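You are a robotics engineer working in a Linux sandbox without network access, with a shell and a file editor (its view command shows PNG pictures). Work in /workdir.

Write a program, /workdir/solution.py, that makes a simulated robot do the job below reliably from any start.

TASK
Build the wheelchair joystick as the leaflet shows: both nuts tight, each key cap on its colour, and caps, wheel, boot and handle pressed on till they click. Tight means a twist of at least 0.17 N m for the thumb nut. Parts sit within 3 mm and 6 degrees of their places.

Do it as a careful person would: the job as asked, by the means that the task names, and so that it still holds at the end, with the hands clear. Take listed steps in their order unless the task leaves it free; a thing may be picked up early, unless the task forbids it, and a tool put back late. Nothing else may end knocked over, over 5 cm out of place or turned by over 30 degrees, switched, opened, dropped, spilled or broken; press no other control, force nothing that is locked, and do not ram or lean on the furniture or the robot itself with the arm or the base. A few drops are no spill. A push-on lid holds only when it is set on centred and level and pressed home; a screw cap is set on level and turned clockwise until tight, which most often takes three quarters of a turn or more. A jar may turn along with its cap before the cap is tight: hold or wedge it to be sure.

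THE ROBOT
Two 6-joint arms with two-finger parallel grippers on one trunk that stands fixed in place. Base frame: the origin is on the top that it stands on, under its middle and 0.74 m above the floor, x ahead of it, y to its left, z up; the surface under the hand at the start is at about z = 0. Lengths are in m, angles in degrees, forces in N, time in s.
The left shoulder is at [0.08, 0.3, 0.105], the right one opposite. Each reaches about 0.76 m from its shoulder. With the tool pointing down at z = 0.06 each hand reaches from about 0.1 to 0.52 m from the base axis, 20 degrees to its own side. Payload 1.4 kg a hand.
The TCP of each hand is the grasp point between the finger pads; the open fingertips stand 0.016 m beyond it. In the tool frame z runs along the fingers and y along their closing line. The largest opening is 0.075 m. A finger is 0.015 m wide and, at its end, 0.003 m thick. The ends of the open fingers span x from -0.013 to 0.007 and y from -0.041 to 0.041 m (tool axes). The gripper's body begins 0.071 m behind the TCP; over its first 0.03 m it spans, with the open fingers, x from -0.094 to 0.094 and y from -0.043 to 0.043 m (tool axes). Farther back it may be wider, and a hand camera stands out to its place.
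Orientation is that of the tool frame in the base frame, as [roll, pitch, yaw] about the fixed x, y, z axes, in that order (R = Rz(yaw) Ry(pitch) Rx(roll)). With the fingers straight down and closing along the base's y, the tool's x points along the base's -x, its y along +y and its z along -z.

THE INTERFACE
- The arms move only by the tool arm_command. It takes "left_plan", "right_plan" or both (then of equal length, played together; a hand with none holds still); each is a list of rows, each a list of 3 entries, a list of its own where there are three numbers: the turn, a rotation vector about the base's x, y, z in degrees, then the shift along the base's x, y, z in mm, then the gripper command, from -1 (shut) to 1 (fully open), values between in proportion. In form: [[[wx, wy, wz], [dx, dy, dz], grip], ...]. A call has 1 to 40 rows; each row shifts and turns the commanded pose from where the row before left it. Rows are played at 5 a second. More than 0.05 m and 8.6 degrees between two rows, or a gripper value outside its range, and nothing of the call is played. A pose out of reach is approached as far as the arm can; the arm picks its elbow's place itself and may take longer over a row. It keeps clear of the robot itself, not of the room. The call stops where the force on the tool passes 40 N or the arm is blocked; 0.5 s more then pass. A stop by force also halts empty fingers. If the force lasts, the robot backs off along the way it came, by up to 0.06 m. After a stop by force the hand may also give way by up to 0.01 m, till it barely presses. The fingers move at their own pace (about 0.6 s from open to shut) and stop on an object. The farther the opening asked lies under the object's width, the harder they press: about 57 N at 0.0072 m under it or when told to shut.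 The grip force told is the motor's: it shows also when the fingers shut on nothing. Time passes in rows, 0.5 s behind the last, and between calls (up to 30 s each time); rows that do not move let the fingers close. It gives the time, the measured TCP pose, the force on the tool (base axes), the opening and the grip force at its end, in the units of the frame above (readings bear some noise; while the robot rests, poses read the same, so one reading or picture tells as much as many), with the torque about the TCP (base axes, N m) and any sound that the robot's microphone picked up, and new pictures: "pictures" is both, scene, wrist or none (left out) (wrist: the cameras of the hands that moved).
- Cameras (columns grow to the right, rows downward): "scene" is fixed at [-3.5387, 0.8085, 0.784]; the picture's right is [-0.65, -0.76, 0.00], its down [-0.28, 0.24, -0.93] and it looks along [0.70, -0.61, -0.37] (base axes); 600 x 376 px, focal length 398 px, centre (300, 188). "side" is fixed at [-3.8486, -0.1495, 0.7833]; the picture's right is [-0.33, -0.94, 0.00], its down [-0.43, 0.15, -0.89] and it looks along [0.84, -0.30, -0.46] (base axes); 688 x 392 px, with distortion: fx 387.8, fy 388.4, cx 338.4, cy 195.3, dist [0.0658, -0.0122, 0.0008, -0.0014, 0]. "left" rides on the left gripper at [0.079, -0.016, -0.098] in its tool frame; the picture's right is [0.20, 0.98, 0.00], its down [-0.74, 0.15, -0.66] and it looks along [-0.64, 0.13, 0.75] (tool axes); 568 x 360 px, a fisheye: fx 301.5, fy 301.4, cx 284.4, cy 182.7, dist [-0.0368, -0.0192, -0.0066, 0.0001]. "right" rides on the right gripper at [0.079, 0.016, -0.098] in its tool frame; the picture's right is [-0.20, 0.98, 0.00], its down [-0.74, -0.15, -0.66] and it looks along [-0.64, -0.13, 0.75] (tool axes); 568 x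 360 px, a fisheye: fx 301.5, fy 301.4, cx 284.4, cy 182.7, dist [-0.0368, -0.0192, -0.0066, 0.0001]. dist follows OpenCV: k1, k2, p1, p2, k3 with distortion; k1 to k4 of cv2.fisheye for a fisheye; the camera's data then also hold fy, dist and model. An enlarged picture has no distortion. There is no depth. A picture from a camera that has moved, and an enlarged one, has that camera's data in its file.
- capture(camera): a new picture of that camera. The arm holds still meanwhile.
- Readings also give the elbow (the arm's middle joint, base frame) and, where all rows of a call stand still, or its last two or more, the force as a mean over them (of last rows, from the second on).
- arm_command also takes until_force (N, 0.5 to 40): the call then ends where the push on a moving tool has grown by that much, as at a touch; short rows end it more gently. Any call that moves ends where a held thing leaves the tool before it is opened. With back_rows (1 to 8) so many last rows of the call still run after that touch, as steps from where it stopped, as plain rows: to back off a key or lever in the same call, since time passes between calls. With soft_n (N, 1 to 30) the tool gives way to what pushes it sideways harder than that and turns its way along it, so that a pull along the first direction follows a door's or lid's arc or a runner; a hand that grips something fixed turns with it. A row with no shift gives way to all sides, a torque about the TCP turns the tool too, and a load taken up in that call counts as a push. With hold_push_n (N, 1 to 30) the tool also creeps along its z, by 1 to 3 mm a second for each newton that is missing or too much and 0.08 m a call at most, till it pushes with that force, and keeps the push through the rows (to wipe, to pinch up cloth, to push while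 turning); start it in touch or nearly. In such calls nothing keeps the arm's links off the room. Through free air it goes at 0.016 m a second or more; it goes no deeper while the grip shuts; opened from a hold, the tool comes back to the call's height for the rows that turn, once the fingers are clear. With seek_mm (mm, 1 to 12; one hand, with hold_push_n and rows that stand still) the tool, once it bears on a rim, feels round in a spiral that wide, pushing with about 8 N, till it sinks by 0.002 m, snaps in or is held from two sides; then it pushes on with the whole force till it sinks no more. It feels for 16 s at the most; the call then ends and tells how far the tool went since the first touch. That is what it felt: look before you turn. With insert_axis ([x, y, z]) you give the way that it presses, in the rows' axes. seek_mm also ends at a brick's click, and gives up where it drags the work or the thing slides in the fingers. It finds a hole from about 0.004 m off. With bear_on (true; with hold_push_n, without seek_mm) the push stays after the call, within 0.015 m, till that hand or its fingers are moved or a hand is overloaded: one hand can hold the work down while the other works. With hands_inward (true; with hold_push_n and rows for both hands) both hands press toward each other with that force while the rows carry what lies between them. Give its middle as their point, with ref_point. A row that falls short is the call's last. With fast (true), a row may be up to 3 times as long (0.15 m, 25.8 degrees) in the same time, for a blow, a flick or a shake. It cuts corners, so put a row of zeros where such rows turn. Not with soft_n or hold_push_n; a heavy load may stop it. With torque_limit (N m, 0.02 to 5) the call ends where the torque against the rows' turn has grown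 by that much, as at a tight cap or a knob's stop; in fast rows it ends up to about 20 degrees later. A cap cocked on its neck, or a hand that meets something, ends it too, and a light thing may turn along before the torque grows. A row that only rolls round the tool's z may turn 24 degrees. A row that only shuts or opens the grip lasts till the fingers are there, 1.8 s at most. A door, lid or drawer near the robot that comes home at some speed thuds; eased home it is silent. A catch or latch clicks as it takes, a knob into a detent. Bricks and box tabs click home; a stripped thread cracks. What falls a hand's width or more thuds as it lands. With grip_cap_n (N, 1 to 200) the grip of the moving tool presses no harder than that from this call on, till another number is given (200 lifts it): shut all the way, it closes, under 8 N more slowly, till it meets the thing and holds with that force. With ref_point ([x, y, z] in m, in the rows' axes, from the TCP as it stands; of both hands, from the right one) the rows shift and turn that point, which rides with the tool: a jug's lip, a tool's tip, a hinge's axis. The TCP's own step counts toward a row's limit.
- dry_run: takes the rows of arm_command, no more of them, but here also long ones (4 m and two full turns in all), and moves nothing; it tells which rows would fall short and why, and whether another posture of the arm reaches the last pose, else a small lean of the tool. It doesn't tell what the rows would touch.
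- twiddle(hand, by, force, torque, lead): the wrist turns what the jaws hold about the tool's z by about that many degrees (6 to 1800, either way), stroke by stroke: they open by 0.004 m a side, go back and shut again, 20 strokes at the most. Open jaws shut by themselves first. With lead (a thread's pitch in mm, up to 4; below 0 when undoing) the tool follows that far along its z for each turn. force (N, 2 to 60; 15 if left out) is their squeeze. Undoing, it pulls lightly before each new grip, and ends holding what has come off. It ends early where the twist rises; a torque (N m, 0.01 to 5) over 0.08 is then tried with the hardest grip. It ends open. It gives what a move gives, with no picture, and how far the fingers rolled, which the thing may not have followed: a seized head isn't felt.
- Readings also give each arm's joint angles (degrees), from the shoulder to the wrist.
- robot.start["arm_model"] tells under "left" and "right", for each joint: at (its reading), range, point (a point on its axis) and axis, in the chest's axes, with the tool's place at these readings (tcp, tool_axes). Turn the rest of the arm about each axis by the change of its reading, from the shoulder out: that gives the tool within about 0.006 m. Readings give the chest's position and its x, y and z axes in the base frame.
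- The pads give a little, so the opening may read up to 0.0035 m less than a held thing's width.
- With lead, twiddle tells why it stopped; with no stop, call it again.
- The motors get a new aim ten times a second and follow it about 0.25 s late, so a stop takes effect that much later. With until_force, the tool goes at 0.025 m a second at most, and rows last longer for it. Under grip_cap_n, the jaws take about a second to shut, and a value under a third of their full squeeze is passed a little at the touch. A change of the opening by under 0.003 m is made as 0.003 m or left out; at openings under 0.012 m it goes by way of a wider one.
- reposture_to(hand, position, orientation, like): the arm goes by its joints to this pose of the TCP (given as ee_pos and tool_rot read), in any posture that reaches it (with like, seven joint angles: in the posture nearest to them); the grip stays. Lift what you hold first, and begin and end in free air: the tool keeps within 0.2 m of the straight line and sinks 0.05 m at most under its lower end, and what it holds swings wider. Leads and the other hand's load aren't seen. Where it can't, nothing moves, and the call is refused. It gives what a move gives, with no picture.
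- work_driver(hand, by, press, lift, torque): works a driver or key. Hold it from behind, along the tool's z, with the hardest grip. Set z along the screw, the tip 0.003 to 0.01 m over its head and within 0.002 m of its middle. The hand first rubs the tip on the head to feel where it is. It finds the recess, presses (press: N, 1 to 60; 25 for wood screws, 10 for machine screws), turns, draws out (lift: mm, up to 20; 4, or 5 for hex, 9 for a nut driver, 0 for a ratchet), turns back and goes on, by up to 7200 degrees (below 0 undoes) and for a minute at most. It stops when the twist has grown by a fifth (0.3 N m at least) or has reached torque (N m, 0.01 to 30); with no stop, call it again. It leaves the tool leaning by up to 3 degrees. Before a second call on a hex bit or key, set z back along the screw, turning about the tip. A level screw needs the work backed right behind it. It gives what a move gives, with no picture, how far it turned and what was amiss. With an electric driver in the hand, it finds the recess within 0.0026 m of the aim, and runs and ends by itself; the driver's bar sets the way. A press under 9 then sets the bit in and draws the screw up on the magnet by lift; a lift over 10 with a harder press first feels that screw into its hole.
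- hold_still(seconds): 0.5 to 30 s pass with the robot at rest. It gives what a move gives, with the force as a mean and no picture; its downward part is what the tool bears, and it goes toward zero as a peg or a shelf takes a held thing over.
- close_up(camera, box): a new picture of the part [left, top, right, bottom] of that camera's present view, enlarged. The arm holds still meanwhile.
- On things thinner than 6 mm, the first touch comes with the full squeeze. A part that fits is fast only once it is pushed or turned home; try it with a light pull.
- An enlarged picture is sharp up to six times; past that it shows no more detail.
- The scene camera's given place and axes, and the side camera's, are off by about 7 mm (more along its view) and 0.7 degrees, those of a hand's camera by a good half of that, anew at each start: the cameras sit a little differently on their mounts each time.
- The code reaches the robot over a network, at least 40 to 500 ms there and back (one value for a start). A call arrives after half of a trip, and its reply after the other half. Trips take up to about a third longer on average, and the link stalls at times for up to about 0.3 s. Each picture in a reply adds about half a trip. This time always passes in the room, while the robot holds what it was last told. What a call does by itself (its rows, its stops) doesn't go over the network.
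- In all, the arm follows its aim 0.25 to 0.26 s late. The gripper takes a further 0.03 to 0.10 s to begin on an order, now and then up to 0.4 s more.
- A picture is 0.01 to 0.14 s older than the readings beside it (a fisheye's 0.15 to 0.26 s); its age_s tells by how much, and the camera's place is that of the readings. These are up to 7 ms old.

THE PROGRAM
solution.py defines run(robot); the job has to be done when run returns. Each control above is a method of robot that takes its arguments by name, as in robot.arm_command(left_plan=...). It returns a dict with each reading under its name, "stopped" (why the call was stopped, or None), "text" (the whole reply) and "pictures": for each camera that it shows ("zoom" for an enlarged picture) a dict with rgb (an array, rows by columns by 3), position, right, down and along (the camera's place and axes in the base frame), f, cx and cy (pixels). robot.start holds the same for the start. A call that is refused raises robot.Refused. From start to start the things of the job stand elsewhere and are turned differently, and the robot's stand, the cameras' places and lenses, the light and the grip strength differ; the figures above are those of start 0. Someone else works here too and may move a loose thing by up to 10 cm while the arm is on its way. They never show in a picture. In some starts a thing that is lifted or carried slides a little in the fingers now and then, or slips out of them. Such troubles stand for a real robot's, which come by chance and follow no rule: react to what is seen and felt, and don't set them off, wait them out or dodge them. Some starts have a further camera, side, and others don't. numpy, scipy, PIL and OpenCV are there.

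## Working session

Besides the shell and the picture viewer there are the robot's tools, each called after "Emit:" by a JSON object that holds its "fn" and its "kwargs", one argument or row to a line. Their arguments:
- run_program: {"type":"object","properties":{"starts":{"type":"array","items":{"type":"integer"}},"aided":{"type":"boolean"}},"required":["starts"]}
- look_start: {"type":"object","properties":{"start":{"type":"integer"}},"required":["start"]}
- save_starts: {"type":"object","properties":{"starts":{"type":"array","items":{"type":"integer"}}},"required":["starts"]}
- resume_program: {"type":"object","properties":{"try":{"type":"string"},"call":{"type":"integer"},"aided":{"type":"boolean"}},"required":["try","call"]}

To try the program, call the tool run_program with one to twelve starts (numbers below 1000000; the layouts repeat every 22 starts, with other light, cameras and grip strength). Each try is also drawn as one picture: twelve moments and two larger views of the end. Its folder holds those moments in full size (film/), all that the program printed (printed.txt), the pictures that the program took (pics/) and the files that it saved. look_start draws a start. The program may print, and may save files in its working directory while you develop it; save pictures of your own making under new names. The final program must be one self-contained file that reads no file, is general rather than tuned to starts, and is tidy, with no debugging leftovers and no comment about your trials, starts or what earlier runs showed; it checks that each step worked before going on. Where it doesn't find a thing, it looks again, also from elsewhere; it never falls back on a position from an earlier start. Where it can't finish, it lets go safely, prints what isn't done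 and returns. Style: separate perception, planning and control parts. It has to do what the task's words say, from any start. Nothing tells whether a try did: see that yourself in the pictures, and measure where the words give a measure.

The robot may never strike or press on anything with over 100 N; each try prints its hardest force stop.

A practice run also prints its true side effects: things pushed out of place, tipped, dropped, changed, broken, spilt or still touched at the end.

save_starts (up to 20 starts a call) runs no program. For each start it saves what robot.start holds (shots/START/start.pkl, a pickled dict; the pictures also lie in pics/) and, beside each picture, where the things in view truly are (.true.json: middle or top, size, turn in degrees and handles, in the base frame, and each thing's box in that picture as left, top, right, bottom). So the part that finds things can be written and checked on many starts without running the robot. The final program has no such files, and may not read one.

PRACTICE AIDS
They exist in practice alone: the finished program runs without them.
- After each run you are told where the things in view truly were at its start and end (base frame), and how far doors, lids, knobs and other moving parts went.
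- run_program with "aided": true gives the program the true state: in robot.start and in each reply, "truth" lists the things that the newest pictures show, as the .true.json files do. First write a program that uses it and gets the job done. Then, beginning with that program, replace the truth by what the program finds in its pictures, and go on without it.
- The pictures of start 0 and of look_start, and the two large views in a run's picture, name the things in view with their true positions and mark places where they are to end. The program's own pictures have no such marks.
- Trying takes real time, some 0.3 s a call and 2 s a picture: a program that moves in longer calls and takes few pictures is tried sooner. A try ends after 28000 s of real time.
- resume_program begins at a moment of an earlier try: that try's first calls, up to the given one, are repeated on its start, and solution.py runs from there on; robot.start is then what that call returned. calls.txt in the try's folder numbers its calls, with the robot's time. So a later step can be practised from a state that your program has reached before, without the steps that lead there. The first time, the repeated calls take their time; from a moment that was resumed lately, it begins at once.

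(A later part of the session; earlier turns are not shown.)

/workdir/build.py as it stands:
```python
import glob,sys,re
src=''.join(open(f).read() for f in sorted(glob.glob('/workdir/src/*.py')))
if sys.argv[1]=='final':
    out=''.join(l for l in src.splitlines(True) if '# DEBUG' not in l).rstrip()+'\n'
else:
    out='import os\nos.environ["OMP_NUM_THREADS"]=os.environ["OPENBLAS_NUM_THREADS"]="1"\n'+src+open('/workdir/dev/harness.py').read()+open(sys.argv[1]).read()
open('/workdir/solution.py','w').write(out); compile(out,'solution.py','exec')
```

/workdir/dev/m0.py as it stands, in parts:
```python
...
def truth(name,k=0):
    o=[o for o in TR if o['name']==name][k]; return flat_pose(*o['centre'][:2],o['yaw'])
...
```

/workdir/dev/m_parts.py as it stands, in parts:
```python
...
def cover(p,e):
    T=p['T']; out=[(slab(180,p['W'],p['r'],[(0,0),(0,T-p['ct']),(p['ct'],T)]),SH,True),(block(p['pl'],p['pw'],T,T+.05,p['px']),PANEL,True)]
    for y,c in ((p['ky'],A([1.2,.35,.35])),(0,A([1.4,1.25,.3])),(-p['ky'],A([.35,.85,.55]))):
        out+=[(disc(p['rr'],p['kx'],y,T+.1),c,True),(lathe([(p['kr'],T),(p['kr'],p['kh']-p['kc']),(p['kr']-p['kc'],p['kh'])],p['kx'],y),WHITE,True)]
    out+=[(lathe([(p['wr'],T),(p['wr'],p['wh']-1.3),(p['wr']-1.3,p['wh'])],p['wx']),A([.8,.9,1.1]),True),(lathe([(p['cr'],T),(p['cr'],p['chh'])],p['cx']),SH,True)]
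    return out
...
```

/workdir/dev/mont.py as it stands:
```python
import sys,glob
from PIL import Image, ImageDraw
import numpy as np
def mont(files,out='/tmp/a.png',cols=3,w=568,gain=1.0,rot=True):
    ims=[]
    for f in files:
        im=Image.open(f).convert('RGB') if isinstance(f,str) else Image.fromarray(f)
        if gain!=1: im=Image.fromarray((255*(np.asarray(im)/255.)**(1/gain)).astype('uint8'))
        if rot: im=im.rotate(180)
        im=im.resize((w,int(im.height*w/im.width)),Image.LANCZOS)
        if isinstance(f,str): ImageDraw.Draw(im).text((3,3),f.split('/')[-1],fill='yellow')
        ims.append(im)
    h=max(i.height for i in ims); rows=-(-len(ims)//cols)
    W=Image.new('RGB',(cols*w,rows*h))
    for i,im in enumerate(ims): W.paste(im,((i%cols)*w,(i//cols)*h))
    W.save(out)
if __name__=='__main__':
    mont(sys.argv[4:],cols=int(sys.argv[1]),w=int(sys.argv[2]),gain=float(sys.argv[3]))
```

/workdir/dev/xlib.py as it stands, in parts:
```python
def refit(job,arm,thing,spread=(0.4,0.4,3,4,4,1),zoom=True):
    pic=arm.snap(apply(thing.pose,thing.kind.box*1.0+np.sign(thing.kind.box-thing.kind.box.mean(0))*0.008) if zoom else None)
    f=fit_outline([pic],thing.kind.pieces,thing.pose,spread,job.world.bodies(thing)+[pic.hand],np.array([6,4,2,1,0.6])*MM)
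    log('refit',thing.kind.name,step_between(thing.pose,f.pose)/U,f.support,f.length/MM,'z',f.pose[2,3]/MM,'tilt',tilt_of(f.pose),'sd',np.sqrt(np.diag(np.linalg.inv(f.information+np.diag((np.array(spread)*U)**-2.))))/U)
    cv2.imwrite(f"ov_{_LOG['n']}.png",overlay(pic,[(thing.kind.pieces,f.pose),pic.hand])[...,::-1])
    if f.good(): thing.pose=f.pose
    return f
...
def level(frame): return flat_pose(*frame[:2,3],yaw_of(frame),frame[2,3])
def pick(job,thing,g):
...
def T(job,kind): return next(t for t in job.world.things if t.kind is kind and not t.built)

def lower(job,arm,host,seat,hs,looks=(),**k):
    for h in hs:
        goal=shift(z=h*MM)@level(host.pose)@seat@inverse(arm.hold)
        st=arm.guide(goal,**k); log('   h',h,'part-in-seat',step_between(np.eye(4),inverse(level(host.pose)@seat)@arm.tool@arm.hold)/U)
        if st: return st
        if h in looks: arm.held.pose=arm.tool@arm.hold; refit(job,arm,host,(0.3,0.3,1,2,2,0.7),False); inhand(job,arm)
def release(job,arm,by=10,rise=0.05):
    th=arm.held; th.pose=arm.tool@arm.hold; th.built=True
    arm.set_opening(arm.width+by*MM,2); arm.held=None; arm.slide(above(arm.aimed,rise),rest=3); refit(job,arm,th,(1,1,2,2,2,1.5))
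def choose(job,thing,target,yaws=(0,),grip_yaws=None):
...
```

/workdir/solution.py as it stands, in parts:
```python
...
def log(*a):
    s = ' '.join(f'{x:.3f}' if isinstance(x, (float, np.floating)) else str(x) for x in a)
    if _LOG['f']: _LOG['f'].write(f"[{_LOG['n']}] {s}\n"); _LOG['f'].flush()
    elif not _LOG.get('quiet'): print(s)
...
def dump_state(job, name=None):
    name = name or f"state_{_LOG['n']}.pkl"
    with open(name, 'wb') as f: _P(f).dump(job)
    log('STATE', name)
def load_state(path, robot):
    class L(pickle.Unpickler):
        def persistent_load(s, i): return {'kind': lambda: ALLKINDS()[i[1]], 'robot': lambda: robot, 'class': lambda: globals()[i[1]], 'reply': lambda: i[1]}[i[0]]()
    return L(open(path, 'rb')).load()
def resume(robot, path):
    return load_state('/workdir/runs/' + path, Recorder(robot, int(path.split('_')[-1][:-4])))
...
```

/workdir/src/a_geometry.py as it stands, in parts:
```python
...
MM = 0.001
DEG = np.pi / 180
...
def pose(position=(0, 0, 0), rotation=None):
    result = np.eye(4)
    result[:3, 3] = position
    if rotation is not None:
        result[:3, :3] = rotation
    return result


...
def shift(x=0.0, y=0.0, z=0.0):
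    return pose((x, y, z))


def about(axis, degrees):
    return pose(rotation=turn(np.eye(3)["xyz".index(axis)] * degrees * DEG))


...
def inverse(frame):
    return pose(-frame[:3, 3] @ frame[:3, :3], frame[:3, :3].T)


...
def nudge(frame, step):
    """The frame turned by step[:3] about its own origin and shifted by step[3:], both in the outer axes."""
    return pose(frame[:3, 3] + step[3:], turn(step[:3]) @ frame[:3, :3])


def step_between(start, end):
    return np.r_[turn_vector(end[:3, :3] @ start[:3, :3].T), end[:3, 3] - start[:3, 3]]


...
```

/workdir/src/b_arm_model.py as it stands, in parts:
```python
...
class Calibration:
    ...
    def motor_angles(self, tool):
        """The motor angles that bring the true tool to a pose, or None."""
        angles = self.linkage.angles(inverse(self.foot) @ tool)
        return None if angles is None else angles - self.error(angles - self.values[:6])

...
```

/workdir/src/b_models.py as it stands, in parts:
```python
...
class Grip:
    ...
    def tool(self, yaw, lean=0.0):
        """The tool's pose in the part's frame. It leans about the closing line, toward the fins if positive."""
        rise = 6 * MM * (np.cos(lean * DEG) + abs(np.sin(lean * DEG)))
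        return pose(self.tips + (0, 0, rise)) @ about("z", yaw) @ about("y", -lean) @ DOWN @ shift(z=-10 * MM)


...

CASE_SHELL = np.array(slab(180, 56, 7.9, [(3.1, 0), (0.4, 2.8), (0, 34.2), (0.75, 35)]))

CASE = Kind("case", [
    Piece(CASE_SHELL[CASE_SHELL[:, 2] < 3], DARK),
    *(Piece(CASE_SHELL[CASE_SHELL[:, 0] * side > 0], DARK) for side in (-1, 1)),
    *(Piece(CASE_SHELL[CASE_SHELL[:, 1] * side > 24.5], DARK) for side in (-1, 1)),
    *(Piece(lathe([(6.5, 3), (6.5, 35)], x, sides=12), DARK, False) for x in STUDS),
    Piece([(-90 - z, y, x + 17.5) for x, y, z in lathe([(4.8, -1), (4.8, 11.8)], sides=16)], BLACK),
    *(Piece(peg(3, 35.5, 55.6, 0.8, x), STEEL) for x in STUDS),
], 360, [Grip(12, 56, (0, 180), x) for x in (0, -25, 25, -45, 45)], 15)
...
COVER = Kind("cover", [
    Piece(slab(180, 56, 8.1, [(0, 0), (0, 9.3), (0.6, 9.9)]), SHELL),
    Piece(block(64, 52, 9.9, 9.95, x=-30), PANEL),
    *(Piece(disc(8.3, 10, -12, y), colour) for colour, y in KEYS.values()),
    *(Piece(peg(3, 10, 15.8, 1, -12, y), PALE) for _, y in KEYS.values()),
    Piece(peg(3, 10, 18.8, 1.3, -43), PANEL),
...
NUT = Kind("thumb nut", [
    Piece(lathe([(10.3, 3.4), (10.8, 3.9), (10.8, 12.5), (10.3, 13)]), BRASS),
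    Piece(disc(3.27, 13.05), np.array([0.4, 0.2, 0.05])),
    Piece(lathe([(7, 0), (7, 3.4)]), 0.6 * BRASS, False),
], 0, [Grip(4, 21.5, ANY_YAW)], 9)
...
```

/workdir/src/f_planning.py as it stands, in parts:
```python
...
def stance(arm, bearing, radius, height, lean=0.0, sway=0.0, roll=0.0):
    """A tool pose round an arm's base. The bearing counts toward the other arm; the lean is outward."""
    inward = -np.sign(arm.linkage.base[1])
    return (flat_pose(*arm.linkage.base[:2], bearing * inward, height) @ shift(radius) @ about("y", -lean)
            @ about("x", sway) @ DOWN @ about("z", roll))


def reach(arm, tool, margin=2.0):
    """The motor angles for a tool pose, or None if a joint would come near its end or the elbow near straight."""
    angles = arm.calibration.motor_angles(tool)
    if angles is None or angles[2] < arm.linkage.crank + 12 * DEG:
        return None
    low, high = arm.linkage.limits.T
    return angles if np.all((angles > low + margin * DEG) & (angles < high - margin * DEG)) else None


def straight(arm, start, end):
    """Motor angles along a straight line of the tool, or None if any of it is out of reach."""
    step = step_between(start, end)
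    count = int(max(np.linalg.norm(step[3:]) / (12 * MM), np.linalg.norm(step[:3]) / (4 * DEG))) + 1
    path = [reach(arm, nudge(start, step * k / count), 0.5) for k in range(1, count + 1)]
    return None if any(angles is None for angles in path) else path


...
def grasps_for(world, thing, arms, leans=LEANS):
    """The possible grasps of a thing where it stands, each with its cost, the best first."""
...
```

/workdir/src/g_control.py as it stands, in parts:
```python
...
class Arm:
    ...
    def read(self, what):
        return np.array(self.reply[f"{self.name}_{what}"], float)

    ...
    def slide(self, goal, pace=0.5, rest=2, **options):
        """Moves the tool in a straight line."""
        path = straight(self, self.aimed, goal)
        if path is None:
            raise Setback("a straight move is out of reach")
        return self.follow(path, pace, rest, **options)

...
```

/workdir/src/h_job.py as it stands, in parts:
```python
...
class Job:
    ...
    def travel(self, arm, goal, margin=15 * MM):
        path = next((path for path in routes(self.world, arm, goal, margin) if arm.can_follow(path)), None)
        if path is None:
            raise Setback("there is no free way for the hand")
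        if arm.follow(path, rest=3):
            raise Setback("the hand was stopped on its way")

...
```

```bash
cd /workdir; d=$(ls -d runs/* | tail -1); sed 's/right reply t=[0-9.]* //; s/stop=None//; s/  */ /g' $d/log.txt | grep -v dry | cut -c1-230; python3 dev/mont.py 4 420 1 $(ls $d/ov_*.png | sort -V)
```

```text
[76] choose 0.375 0 0
[78] z=52.8 lag=[-0.12 -0.09 -0.15 0.18 -0.52 0.92] F=[-0.6 -0.1 1.1] Tz=[0.01 0.03 0.02] w=40 gf=0.1 
[79] refit circuit board [ 0.17 -0.37 0.18 -0.39 0.16 -1.24] 0.926 278.302 z -1.027 tilt 0.401 sd [0.15 0.17 0.09 0.03 0.09 0.15]
[80] z=42.7 lag=[-0.21 -0.28 -0.17 -0.56 -0.6 1.02] F=[-0.4 -0.3 0.6] Tz=[-0.01 -0.04 -0.01] w=40 gf=0.1 
[80] err [-0.1 -0.17 -0.02 -0.81 -0.06 0.02]
[81] z=27.7 lag=[-0.16 -0.23 -0.21 -0.98 -0.36 0.72] F=[0.2 0.2 0.3] Tz=[0. 0.01 0.02] w=40 gf=0.0 
[81] err [ 0.05 0.06 -0.04 -0.48 0.24 -0.31]
[82] z=21.9 lag=[-0.11 -0.19 -0.24 -0.59 -0.51 0.67] F=[0. 1.6 0.6] Tz=[-0.01 0. -0.01] w=40 gf=0.0 
[82] err [ 0.06 0.05 -0.04 0.33 -0.14 -0.05]
[83] z=21.6 lag=[-0.11 -0.19 -0.24 -1.09 -0.01 0.37] F=[0.2 0.5 1.4] Tz=[ 0.01 -0.02 -0.05] w=17 gf=57.2 
[84] z=47.6 lag=[-0.07 0.03 -0.35 -1.85 -0.54 -2.4 ] F=[ 0. 0.7 -1. ] Tz=[-0.01 -0.01 -0.02] w=17 gf=56.8 
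[85] inhand circuit board [-0.12 -0.05 0.02 -0.41 0.07 -0.56] 0.932 208.436 w 16.800
[87] z=70.4 lag=[-0.14 -0.2 -0.15 -0.04 0.59 1.6 ] F=[ 0.5 -0.4 0.2] Tz=[0.01 0.02 0.05] w=17 gf=57.0 
[88] z=62.1 lag=[-0.2 -0.33 -0.3 0.26 0.57 0.93] F=[-0.3 -1.3 0.2] Tz=[ 0.01 0.01 -0.03] w=17 gf=56.6 
[88] h 34 part-in-seat [ 0.05 -0.11 -0.15 0.17 0.23 33.31]
[89] refit case [ 0.03 -0.02 -0.29 -0.94 -1.13 -0.41] 0.841 275.466 z -2.288 tilt 0.144 sd [0.18 0.19 0.07 0.12 0.11 0.17]
[90] inhand circuit board [-0.16 0.05 -0.09 0.1 -0. -0.13] 0.931 209.451 w 16.800
[91] z=48.9 lag=[-0.2 -0.61 -0.15 0.18 0.01 1.63] F=[0. 0.7 0. ] Tz=[ 0.02 -0.02 -0.02] w=17 gf=56.8 
[91] h 20 part-in-seat [ 0.23 -0.17 0.13 0.34 -0.31 20.66]
[92] z=39.8 lag=[-0.25 -0.4 -0.03 -0.64 -0.25 1.19] F=[0.1 0.1 0.4] Tz=[ 0.01 0.01 -0.04] w=17 gf=56.9 
[92] h 12 part-in-seat [-0.18 0.11 0.13 -0.48 -0.84 11.52]
[93] refit case [-0.06 -0.07 0.11 0.73 0.53 0.21] 0.862 266.894 z -2.079 tilt 0.138 sd [0.15 0.16 0.07 0.11 0.1 0.14]
[94] inhand circuit board [ 0. -0.17 0.04 -0.09 0.01 0.07] 0.904 194.884 w 16.800
[95] z=37.1 lag=[-0.07 -0.1 -0.36 -1.92 -0.63 0.73] F=[-2.4 3.7 -0.7] Tz=[-0.07 -0.01 0.05] w=17 gf=57.2 
[95] h 9 part-in-seat [-0.11 0.35 -0.32 -0.72 -1.19 8.58]
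[96] z=35.9 lag=[ 0.02 -0.02 -0.18 -1.77 -0.06 2.09] F=[-0.7 -0.1 0.1] Tz=[0.04 0.03 0. ] w=17 gf=56.4 
[96] h 6 part-in-seat [ 0. 0.14 0.18 -0.47 0.44 7.37]
[97] z=30.9 lag=[ 0.19 0.13 -0. -1.31 -0.27 1.37] F=[-0.4 0. 0.3] Tz=[ 0.03 0.01 -0.01] w=17 gf=57.8 
[97] h 3 part-in-seat [0. 0.23 0.18 0.29 0.21 2.32]
[98] z=29.4 lag=[ 0.06 -0.13 -0.02 -1.62 -0.94 2.28] F=[ 0.2 -0.2 2.3] Tz=[ 0.03 0.01 -0.02] w=17 gf=56.9 
[98] h 0 part-in-seat [ 0.12 -0.26 -0.03 0.3 -0.6 0.83]
[99] z=29.1 lag=[-0.07 -0.26 0.06 -1.41 -1.19 4.9 ] F=[0.2 0.3 2.8] Tz=[-0.02 -0.07 -0.01] w=17 gf=57.0 
[99] h -2 part-in-seat [ 0.01 -0.16 0.08 0.28 -0.04 0.54]
[100] z=28.9 lag=[-0.28 -0.46 0.14 -1.29 -1.21 9.34] F=[-0.6 -0.1 5.3] Tz=[ 0.07 -0.11 -0.01] w=17 gf=57.3 
[100] h -4 part-in-seat [ 0.01 -0.26 0.07 0.09 0.02 0.33]
[101] z=25.2 lag=[ 0.16 -0.05 -0.26 -2.79 0.79 5.44] F=[-1.4 0.8 3. ] Tz=[ 0.07 -0.02 0.01] w=27 gf=0.0 
[102] z=67.0 lag=[ 0.46 0.24 -0.26 -1.36 -0.29 -2.85] F=[-0.3 -0.6 -1.4] Tz=[-0.01 -0.02 0.02] w=27 gf=0.0 
[103] refit circuit board [ 0.51 -0.36 0.18 0.48 -0.34 0.64] 0.872 266.447 z 7.188 tilt 0.620 sd [0.18 0.18 0.08 0.05 0.08 0.16]
[103] [ 0.47 -0.09 0.25 -30.34 0.19 9.27] [('joystick case', [0.271, -0.527, 0.028], -49.0, 0, [0.0, 0.055]), ('circuit board', [0.251, -0.504, 0.018], -49.0, 0, [0.008, 0.028])]
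[103] choose 0.316 90 270
[105] z=119.7 lag=[-0.03 -0.05 -0.54 -0.92 -1.95 1.35] F=[0.1 0.3 0.8] Tz=[-0.03 0. -0.02] w=32 gf=0.1 
[106] refit stick unit [ 0.51 0.29 -0.26 -1.33 1.94 -0.71] 0.829 203.768 z -0.022 tilt 0.591 sd [0.13 0.1 0.2 0.06 0.13 0.32]
[107] z=110.1 lag=[ 0.15 -0.31 -0.52 -0.69 -2.13 1.97] F=[ 0.5 -0.2 0.2] Tz=[-0.02 -0.02 -0.05] w=32 gf=0.1 
[107] err [ 0.16 -0.26 0.03 0.18 -0.25 0.54]
[108] z=79.3 lag=[ 0.29 0. -0.1 -0.65 -0.53 1.26] F=[ 0.2 -0.3 0.3] Tz=[-0.01 -0.01 0.01] w=32 gf=0.0 
[108] err [ 0.16 0.34 0.4 0.05 1.52 -0.71]
[109] z=72.2 lag=[-0.09 0.2 -0.18 -1.18 -1.15 -0.64] F=[0.8 0.4 1.2] Tz=[-0.02 0.02 0.02] w=32 gf=0.1 
[109] err [-0.39 0.21 -0.08 -0.57 -0.67 -1.8 ]
[110] z=72.1 lag=[-0.09 0.2 -0.18 -1.08 -1.35 -0.74] F=[ 0.2 -0.7 0.6] Tz=[-0.01 -0.05 0.05] w=9 gf=57.0 
[111] z=114.4 lag=[-0.07 0.19 -0.18 -1.19 -0.77 -1.98] F=[-0.7 -0.5 -1. ] Tz=[ 0. -0.03 -0.03] w=9 gf=56.7 
[112] inhand stick unit [ 0.04 -0.69 0.07 0.3 0. -0.79] 0.872 211.531 w 8.800
[114] z=110.0 lag=[ 0.34 0.25 0.29 -0. -0.99 -3.4 ] F=[ 1.3 -1.1 -0.8] Tz=[0.03 0.03 0. ] w=9 gf=56.9 
[115] z=108.2 lag=[ 0.32 0.15 0.38 -0.6 -1.17 -2.5 ] F=[-0.1 -1.2 -0.6] Tz=[-0.01 0.02 0.02] w=9 gf=56.7 
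[115] h 34 part-in-seat [ 0.07 0.07 0.08 0.47 -0.23 34.88]
[116] refit case [ 0.12 0.11 -0.07 -0.54 -0.12 0.19] 0.903 225.194 z -1.893 tilt 0.200 sd [0.27 0.28 0.09 0.2 0.35 0.34]
[117] inhand stick unit [ 0.14 -0.52 0. -0.01 -0.07 -0.22] 0.888 214.616 w 8.800
[118] z=95.4 lag=[-0.26 -0.27 0.33 -0.37 -0.95 -0.24] F=[1.1 0.3 0.3] Tz=[0.01 0. 0.05] w=9 gf=57.2 
[118] h 20 part-in-seat [ 0.68 -0.08 -0.05 -0.18 0.7 22.1 ]
[119] z=86.2 lag=[-0.25 -0.15 -0.02 -0.83 -0.5 -0.37] F=[ 0.2 0.5 -0.7] Tz=[ 0.01 0.03 -0.02] w=9 gf=56.9 
[119] h 13 part-in-seat [-0.12 -0.11 -0.34 0.17 -0.83 12.9 ]
[120] refit case [ 0.03 -0.05 -1.68 -1.32 -0.64 -0.66] 0.345 85.937 z -2.549 tilt 0.236 sd [0.3 0.3 0.17 0.44 0.64 0.64]
[121] inhand stick unit [ 0.53 0.2 0.13 0.02 -0.2 0.02] 0.887 220.654 w 8.800
[122] z=83.0 lag=[-0.31 0.05 -0.11 -0.33 -0.92 0.39] F=[-0.4 -0.7 -0.1] Tz=[0.02 0. 0.02] w=9 gf=57.3 
[122] h 9 part-in-seat [-0.11 -0.21 -0.07 0.18 0.45 9.75]
[123] z=76.9 lag=[-0.1 0.11 -0.18 -0.73 -0.78 -2.06] F=[ 0.6 -1. -0.7] Tz=[ 0.03 0.03 -0.01] w=9 gf=56.9 
[123] h 6 part-in-seat [-0.21 0.1 -0.08 0.03 -0.69 3.62]
[124] z=75.4 lag=[-0.03 0.03 -0.16 -0.61 -0.79 -2.99] F=[ 0.7 -0.8 -0.9] Tz=[-0.01 0.02 0. ] w=9 gf=57.0 
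[124] h 3 part-in-seat [-0.01 0.11 0.02 -0.23 -0.01 2.07]
[125] z=74.9 lag=[-0.11 -0.19 -0.14 -0.59 -1.16 -1.32] F=[ 1. -1.4 0.5] Tz=[ 0. 0. -0.02] w=9 gf=57.3 
[125] h 0 part-in-seat [0.19 0.12 0.02 0.08 0.45 1.62]
[126] z=74.6 lag=[-0.2 -0.42 -0.11 -0.46 -1.29 2.05] F=[-0.9 0.7 1. ] Tz=[-0.04 0.01 0. ] w=9 gf=56.8 
[126] h -2 part-in-seat [ 0.19 0.11 0.02 -0.12 0.36 1.33]
[127] z=74.2 lag=[-0.5 -0.84 -0.09 -0.32 -1.6 7.03] F=[ 1.4 -0.9 3.7] Tz=[0. 0.03 0.01] w=9 gf=57.2 
[127] h -4 part-in-seat [ 0.49 0.12 0.01 -0.01 0.84 0.86]
[128] z=70.2 lag=[ 0.16 -0.23 -0.09 -1.62 0. 2.83] F=[1.5 0. 1.4] Tz=[0.03 0.03 0.02] w=19 gf=0.1 
[129] z=115.8 lag=[ 0.22 -0.16 0.01 -0.49 -0.8 -1.6 ] F=[-0.7 1.1 -0.8] Tz=[ 0. -0.02 0. ] w=19 gf=0.0 
[130] refit stick unit [0.16 0.38 0.14 0.49 0.46 0.04] 0.783 218.274 z 3.001 tilt 0.140 sd [0.1 0.08 0.19 0.08 0.11 0.29]
[130] [ 0.06 -0.37 -89.85 30.79 0.69 4.98] [('joystick case', [0.271, -0.527, 0.028], -49.0, 0, [0.0, 0.055]), ('stick unit', [0.292, -0.55, 0.047], 41.0, 0, [0.004, 0.09]), ('circuit board', [0.251, -0.504, 0.018], -49.0, 0, [0.0
[130] STATE state_130.pkl
```

View /tmp/a.png

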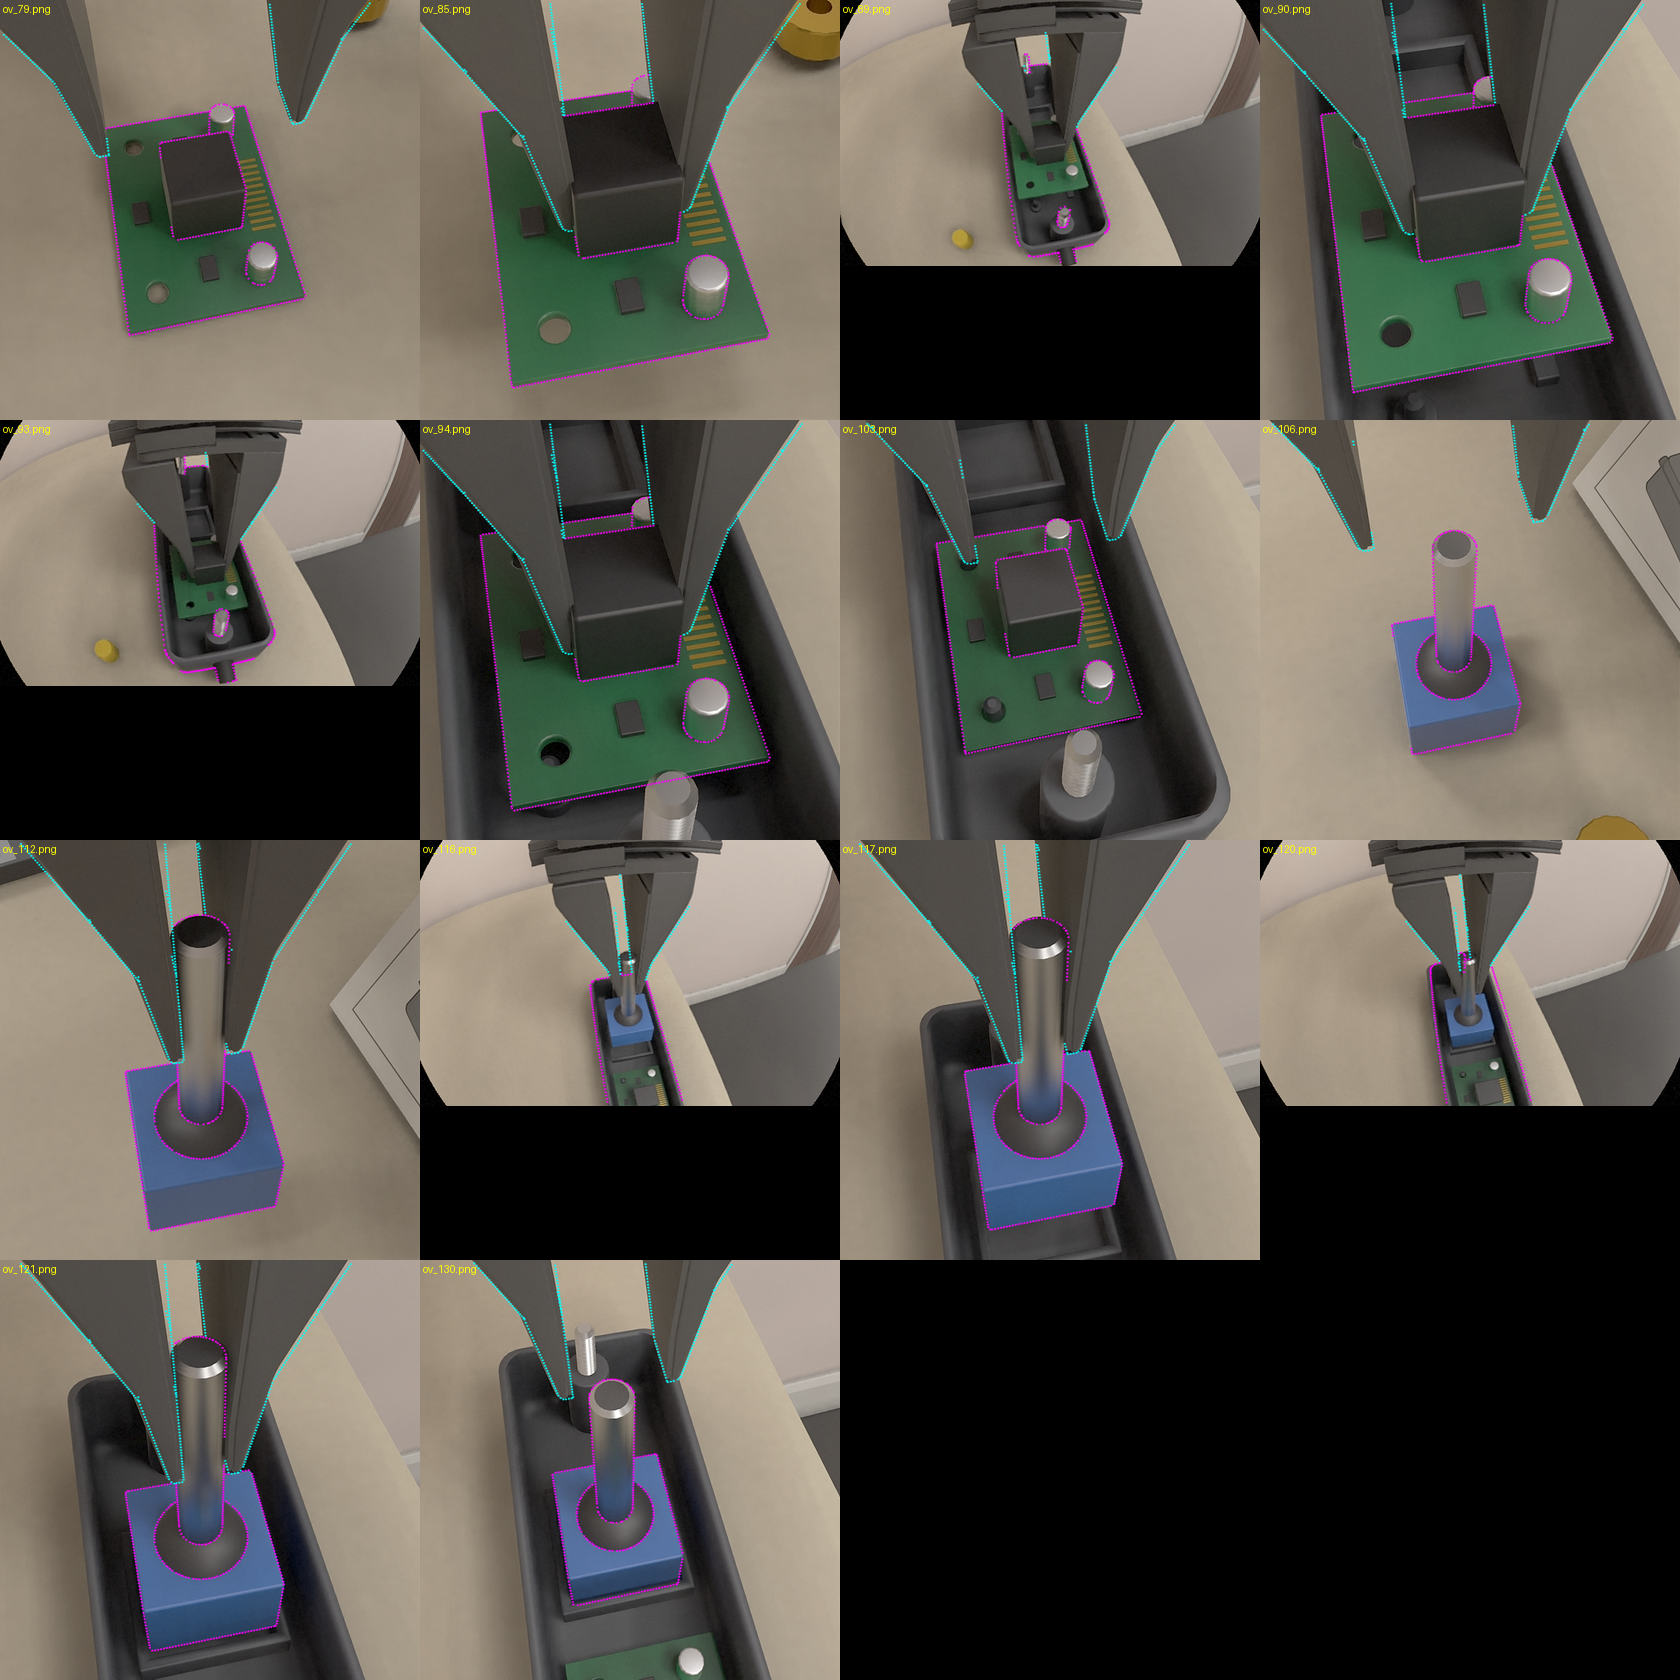

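```bash
cd /workdir; sed -i 's/\[(3.1, 0), (0.4, 2.8), (0, 34.2), (0.75, 35)\]/[(3.1, 0), (0.4, 2.8), (0, 33.2), (0.75, 34)]/; s/(6.5, 3), (6.5, 35)/(6.5, 3), (6.5, 34)/; s/peg(3, 35.5, 55.6, 0.8, x)/peg(3, 34.5, 55, 0.8, x)/' src/b_models.py
cat > dev/x4.py <<'E'
exec(open('/workdir/dev/xlib.py').read())
def run(robot):
    job=resume(robot,'014_start0/state_130.pkl'); a=job.right; case=next(t for t in job.world.things if t.kind is CASE); case.pose=shift(z=1*MM)@case.pose
    b=T(job,COVER); seat=shift(0,0,34*MM); g,y=choose(job,b,case.pose@seat); pick(job,b,g)
    job.travel(a,shift(z=0.07)@level(case.pose)@seat@shift(-0.03,0.06)@inverse(a.hold)); b.pose=a.tool@a.hold; refit(job,a,case,(0.3,0.3,1,2,2,0.7),False)
    a.slide(shift(z=0.07)@level(case.pose)@seat@inverse(a.hold))
    lower(job,a,case,seat,(62,40,27,23,19,14,8,3,0,-2),(27,))
    a.slide(a.tool)
    release(job,a,19,0.06); log(step_between(np.eye(4),inverse(case.pose)@b.pose)/U,truth(job,'case','cover')); cover=b
    b=max((t for t in job.world.things if t.kind is NUT),key=lambda t:t.pose[0,3]); seat=shift(-76.9*MM,0,9.9*MM)
    g=grasps_for(job.world,b,[a],(0,))[0][1]; pick(job,b,g); seat=seat@about('z',-g.yaw)
    job.travel(a,shift(z=0.03)@level(cover.pose)@seat@inverse(a.hold))
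    lower(job,a,cover,seat,(25,17,14,12,10,8,6,4),(25,14)); dump_state(job)
E
python3 build.py dev/x4.py
cat > dev/sh.sh <<'E'
cd /workdir; d=$(ls -d runs/* | tail -1); sed 's/right reply t=[0-9.]* //; s/stop=None//; s/  */ /g; s/ sd \[.*//' $d/log.txt | grep -v "dry every" | grep -v "] err" | cut -c1-${1:-230}; ls $d/ov_*.png >/dev/null 2>&1 && python3 dev/mont.py 4 400 1 $(ls $d/ov_*.png | sort -V | tail -${2:-8})
E
```

```text
(no output)
```

Emit:
{"fn": "resume_program", "kwargs": {
  "try": "014_start0",
  "call": 130,
  "aided": true
}}

```text
start 0: the program crashed; ended at 278 s after 7 calls; force stops 0; side effects: jp cover is still touched; picture: runs/015_start0/film.png
truly, at the start (base frame, m): joystick case middle [0.325, -0.176, 0.028], turned -42.0 degrees; stick unit middle [0.326, 0.008, 0.043], turned -148.0 degrees; circuit board middle [0.197, -0.264, 0.01], turned -77.0 degrees; joystick cover middle [0.17, 0.143, 0.01], turned 47.0 degrees; thumb nut middle [0.382, -0.024, 0.007], turned 34.0 degrees; key cap middle [0.542, -0.228, 0.006], turned -103.0 degrees; key cap middle [0.278, -0.427, 0.006], turned 45.0 degrees; key cap middle [0.234, -0.186, 0.006], turned -28.0 degrees; speed wheel middle [0.341, -0.057, 0.008], turned -101.0 degrees; rubber boot middle [0.424, -0.304, 0.013], turned 68.0 degrees; stick handle middle [0.522, -0.163, 0.014], turned -64.0 degrees; calculator middle [0.24, 0.382, 0.01], turned -53.0 degrees; joystick leaflet middle [0.555, 0.013, 0.133], turned -47.0 degrees
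truly, at the end (base frame, m): joystick case middle [0.271, -0.527, 0.028], turned -49.0 degrees; joystick cover middle [0.17, 0.143, 0.01], turned 47.0 degrees; thumb nut middle [0.382, -0.024, 0.007], turned 34.0 degrees; speed wheel middle [0.341, -0.057, 0.008], turned -101.0 degrees; stick handle middle [0.522, -0.163, 0.014], turned -64.0 degrees; calculator middle [0.24, 0.382, 0.01], turned -53.0 degrees; joystick leaflet middle [0.555, 0.013, 0.133], turned -47.0 degrees
Traceback (most recent call last):
  File "solution.py", line 1486, in run
    b=T(job,COVER); seat=shift(0,0,34*MM); g,y=choose(job,b,case.pose@seat); pick(job,b,g)
                                                                             ~~~~^^^^^^^^^
  File "<string>", line 28, in pick
  File "solution.py", line 1309, in slide
    raise Setback("a straight move is out of reach")
<run_path>.Setback: a straight move is out of reach
```

```bash
sh /workdir/dev/sh.sh 200 12
```

```text
[130] choose 0.326 0 0
[132] z=50.5 lag=[ 0.53 -0.16 -0.02 -0.19 -1.58 -0.18] F=[-0.8 -1.5 0.1] Tz=[0.01 0.02 0. ] w=75 gf=0.1 
[133] refit cover [ 0.05 -0.03 0.09 -0.44 1.67 1.42] 1.000 878.045 z 1.374 tilt 0.043
[134] z=45.1 lag=[ 0.47 -0.2 -0.16 0.12 -1.77 0.75] F=[-0.6 -2.4 -0.4] Tz=[ 0. -0.05 0.01] w=75 gf=0.1 
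[135] z=20.1 lag=[-0.48 0.12 -0.01 -0.3 -2.08 -4.82] F=[0. 2.4 0.2] Tz=[-0.02 -0.02 -0.01] w=75 gf=0.0 
[136] z=20.8 lag=[-0.34 0.17 0.07 -0.35 -2.12 -3.38] F=[1. 2. 0.3] Tz=[-0.02 0. 0.01] w=75 gf=0.0 
[137] z=21.3 lag=[-0.26 -0.04 -0.04 -0.45 -2.12 -2.88] F=[1.4 1.9 0.6] Tz=[-0.06 0.02 0.03] w=55 gf=57.0 
```

View /tmp/a.png

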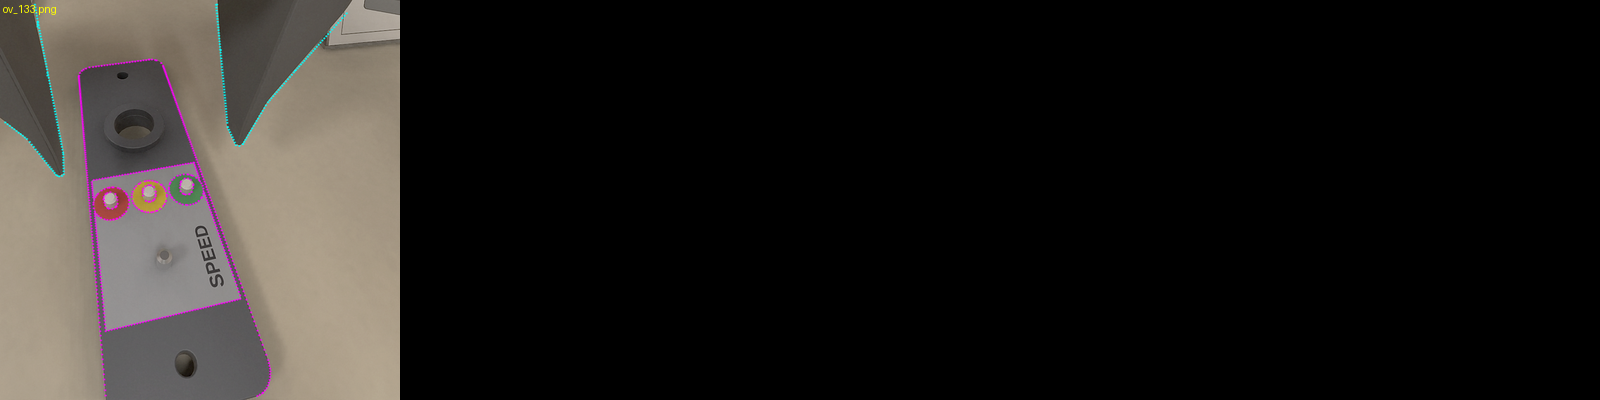

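```bash
cd /workdir; python3 - <<'E'
p='/workdir/src/f_planning.py'; s=open(p).read()
s=s.replace("angles[2] < arm.linkage.crank + 12 * DEG","angles[2] < arm.linkage.crank + (7 + 3 * margin) * DEG")
s=s.replace("path = [reach(arm, nudge(start, step * k / count), 0.5)","path = [reach(arm, nudge(start, step * k / count), 0.0)")
open(p,'w').write(s)
E
python3 - <<'E'
exec(open('/workdir/dev/env.py').read())
job=load_state('runs/014_start0/state_130.pkl',None); a=job.right
print(a.linkage.limits.T/DEG, a.linkage.crank/DEG)
for z in (0.018,0.05,0.08,0.12,0.15):
    print(z,[(r,(np.array([q[2]-a.linkage.crank,q[3]])/DEG).round().tolist()) for r in (0.15,0.2,0.25,0.3,0.35,0.4,0.43,0.45,0.47) for q in [a.calibration.motor_angles(stance(a,70,r,z))] if q is not None])
E
```

```text
[[-148.  -88.    2.  -88.  -88. -118.]
 [ 173.  118.  175.   88.   88.  118.]] 13.77052904523025
0.018 [(0.15, [125.0, 50.0]), (0.2, [115.0, 48.0]), (0.25, [104.0, 49.0]), (0.3, [91.0, 52.0]), (0.35, [75.0, 57.0]), (0.4, [57.0, 64.0]), (0.43, [42.0, 71.0]), (0.45, [28.0, 77.0])]
0.05 [(0.15, [120.0, 58.0]), (0.2, [110.0, 56.0]), (0.25, [99.0, 57.0]), (0.3, [86.0, 59.0]), (0.35, [71.0, 64.0]), (0.4, [51.0, 71.0]), (0.43, [34.0, 78.0]), (0.45, [16.0, 87.0])]
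0.08 [(0.15, [114.0, 65.0]), (0.2, [105.0, 63.0]), (0.25, [94.0, 63.0]), (0.3, [81.0, 66.0]), (0.35, [65.0, 70.0]), (0.4, [44.0, 78.0]), (0.43, [24.0, 87.0])]
0.12 [(0.15, [105.0, 75.0]), (0.2, [96.0, 72.0]), (0.25, [85.0, 72.0]), (0.3, [72.0, 75.0]), (0.35, [56.0, 79.0]), (0.4, [30.0, 89.0])]
0.15 [(0.15, [98.0, 81.0]), (0.2, [89.0, 79.0]), (0.25, [78.0, 79.0]), (0.3, [65.0, 82.0]), (0.35, [47.0, 87.0]), (0.4, [11.0, 102.0])]
```

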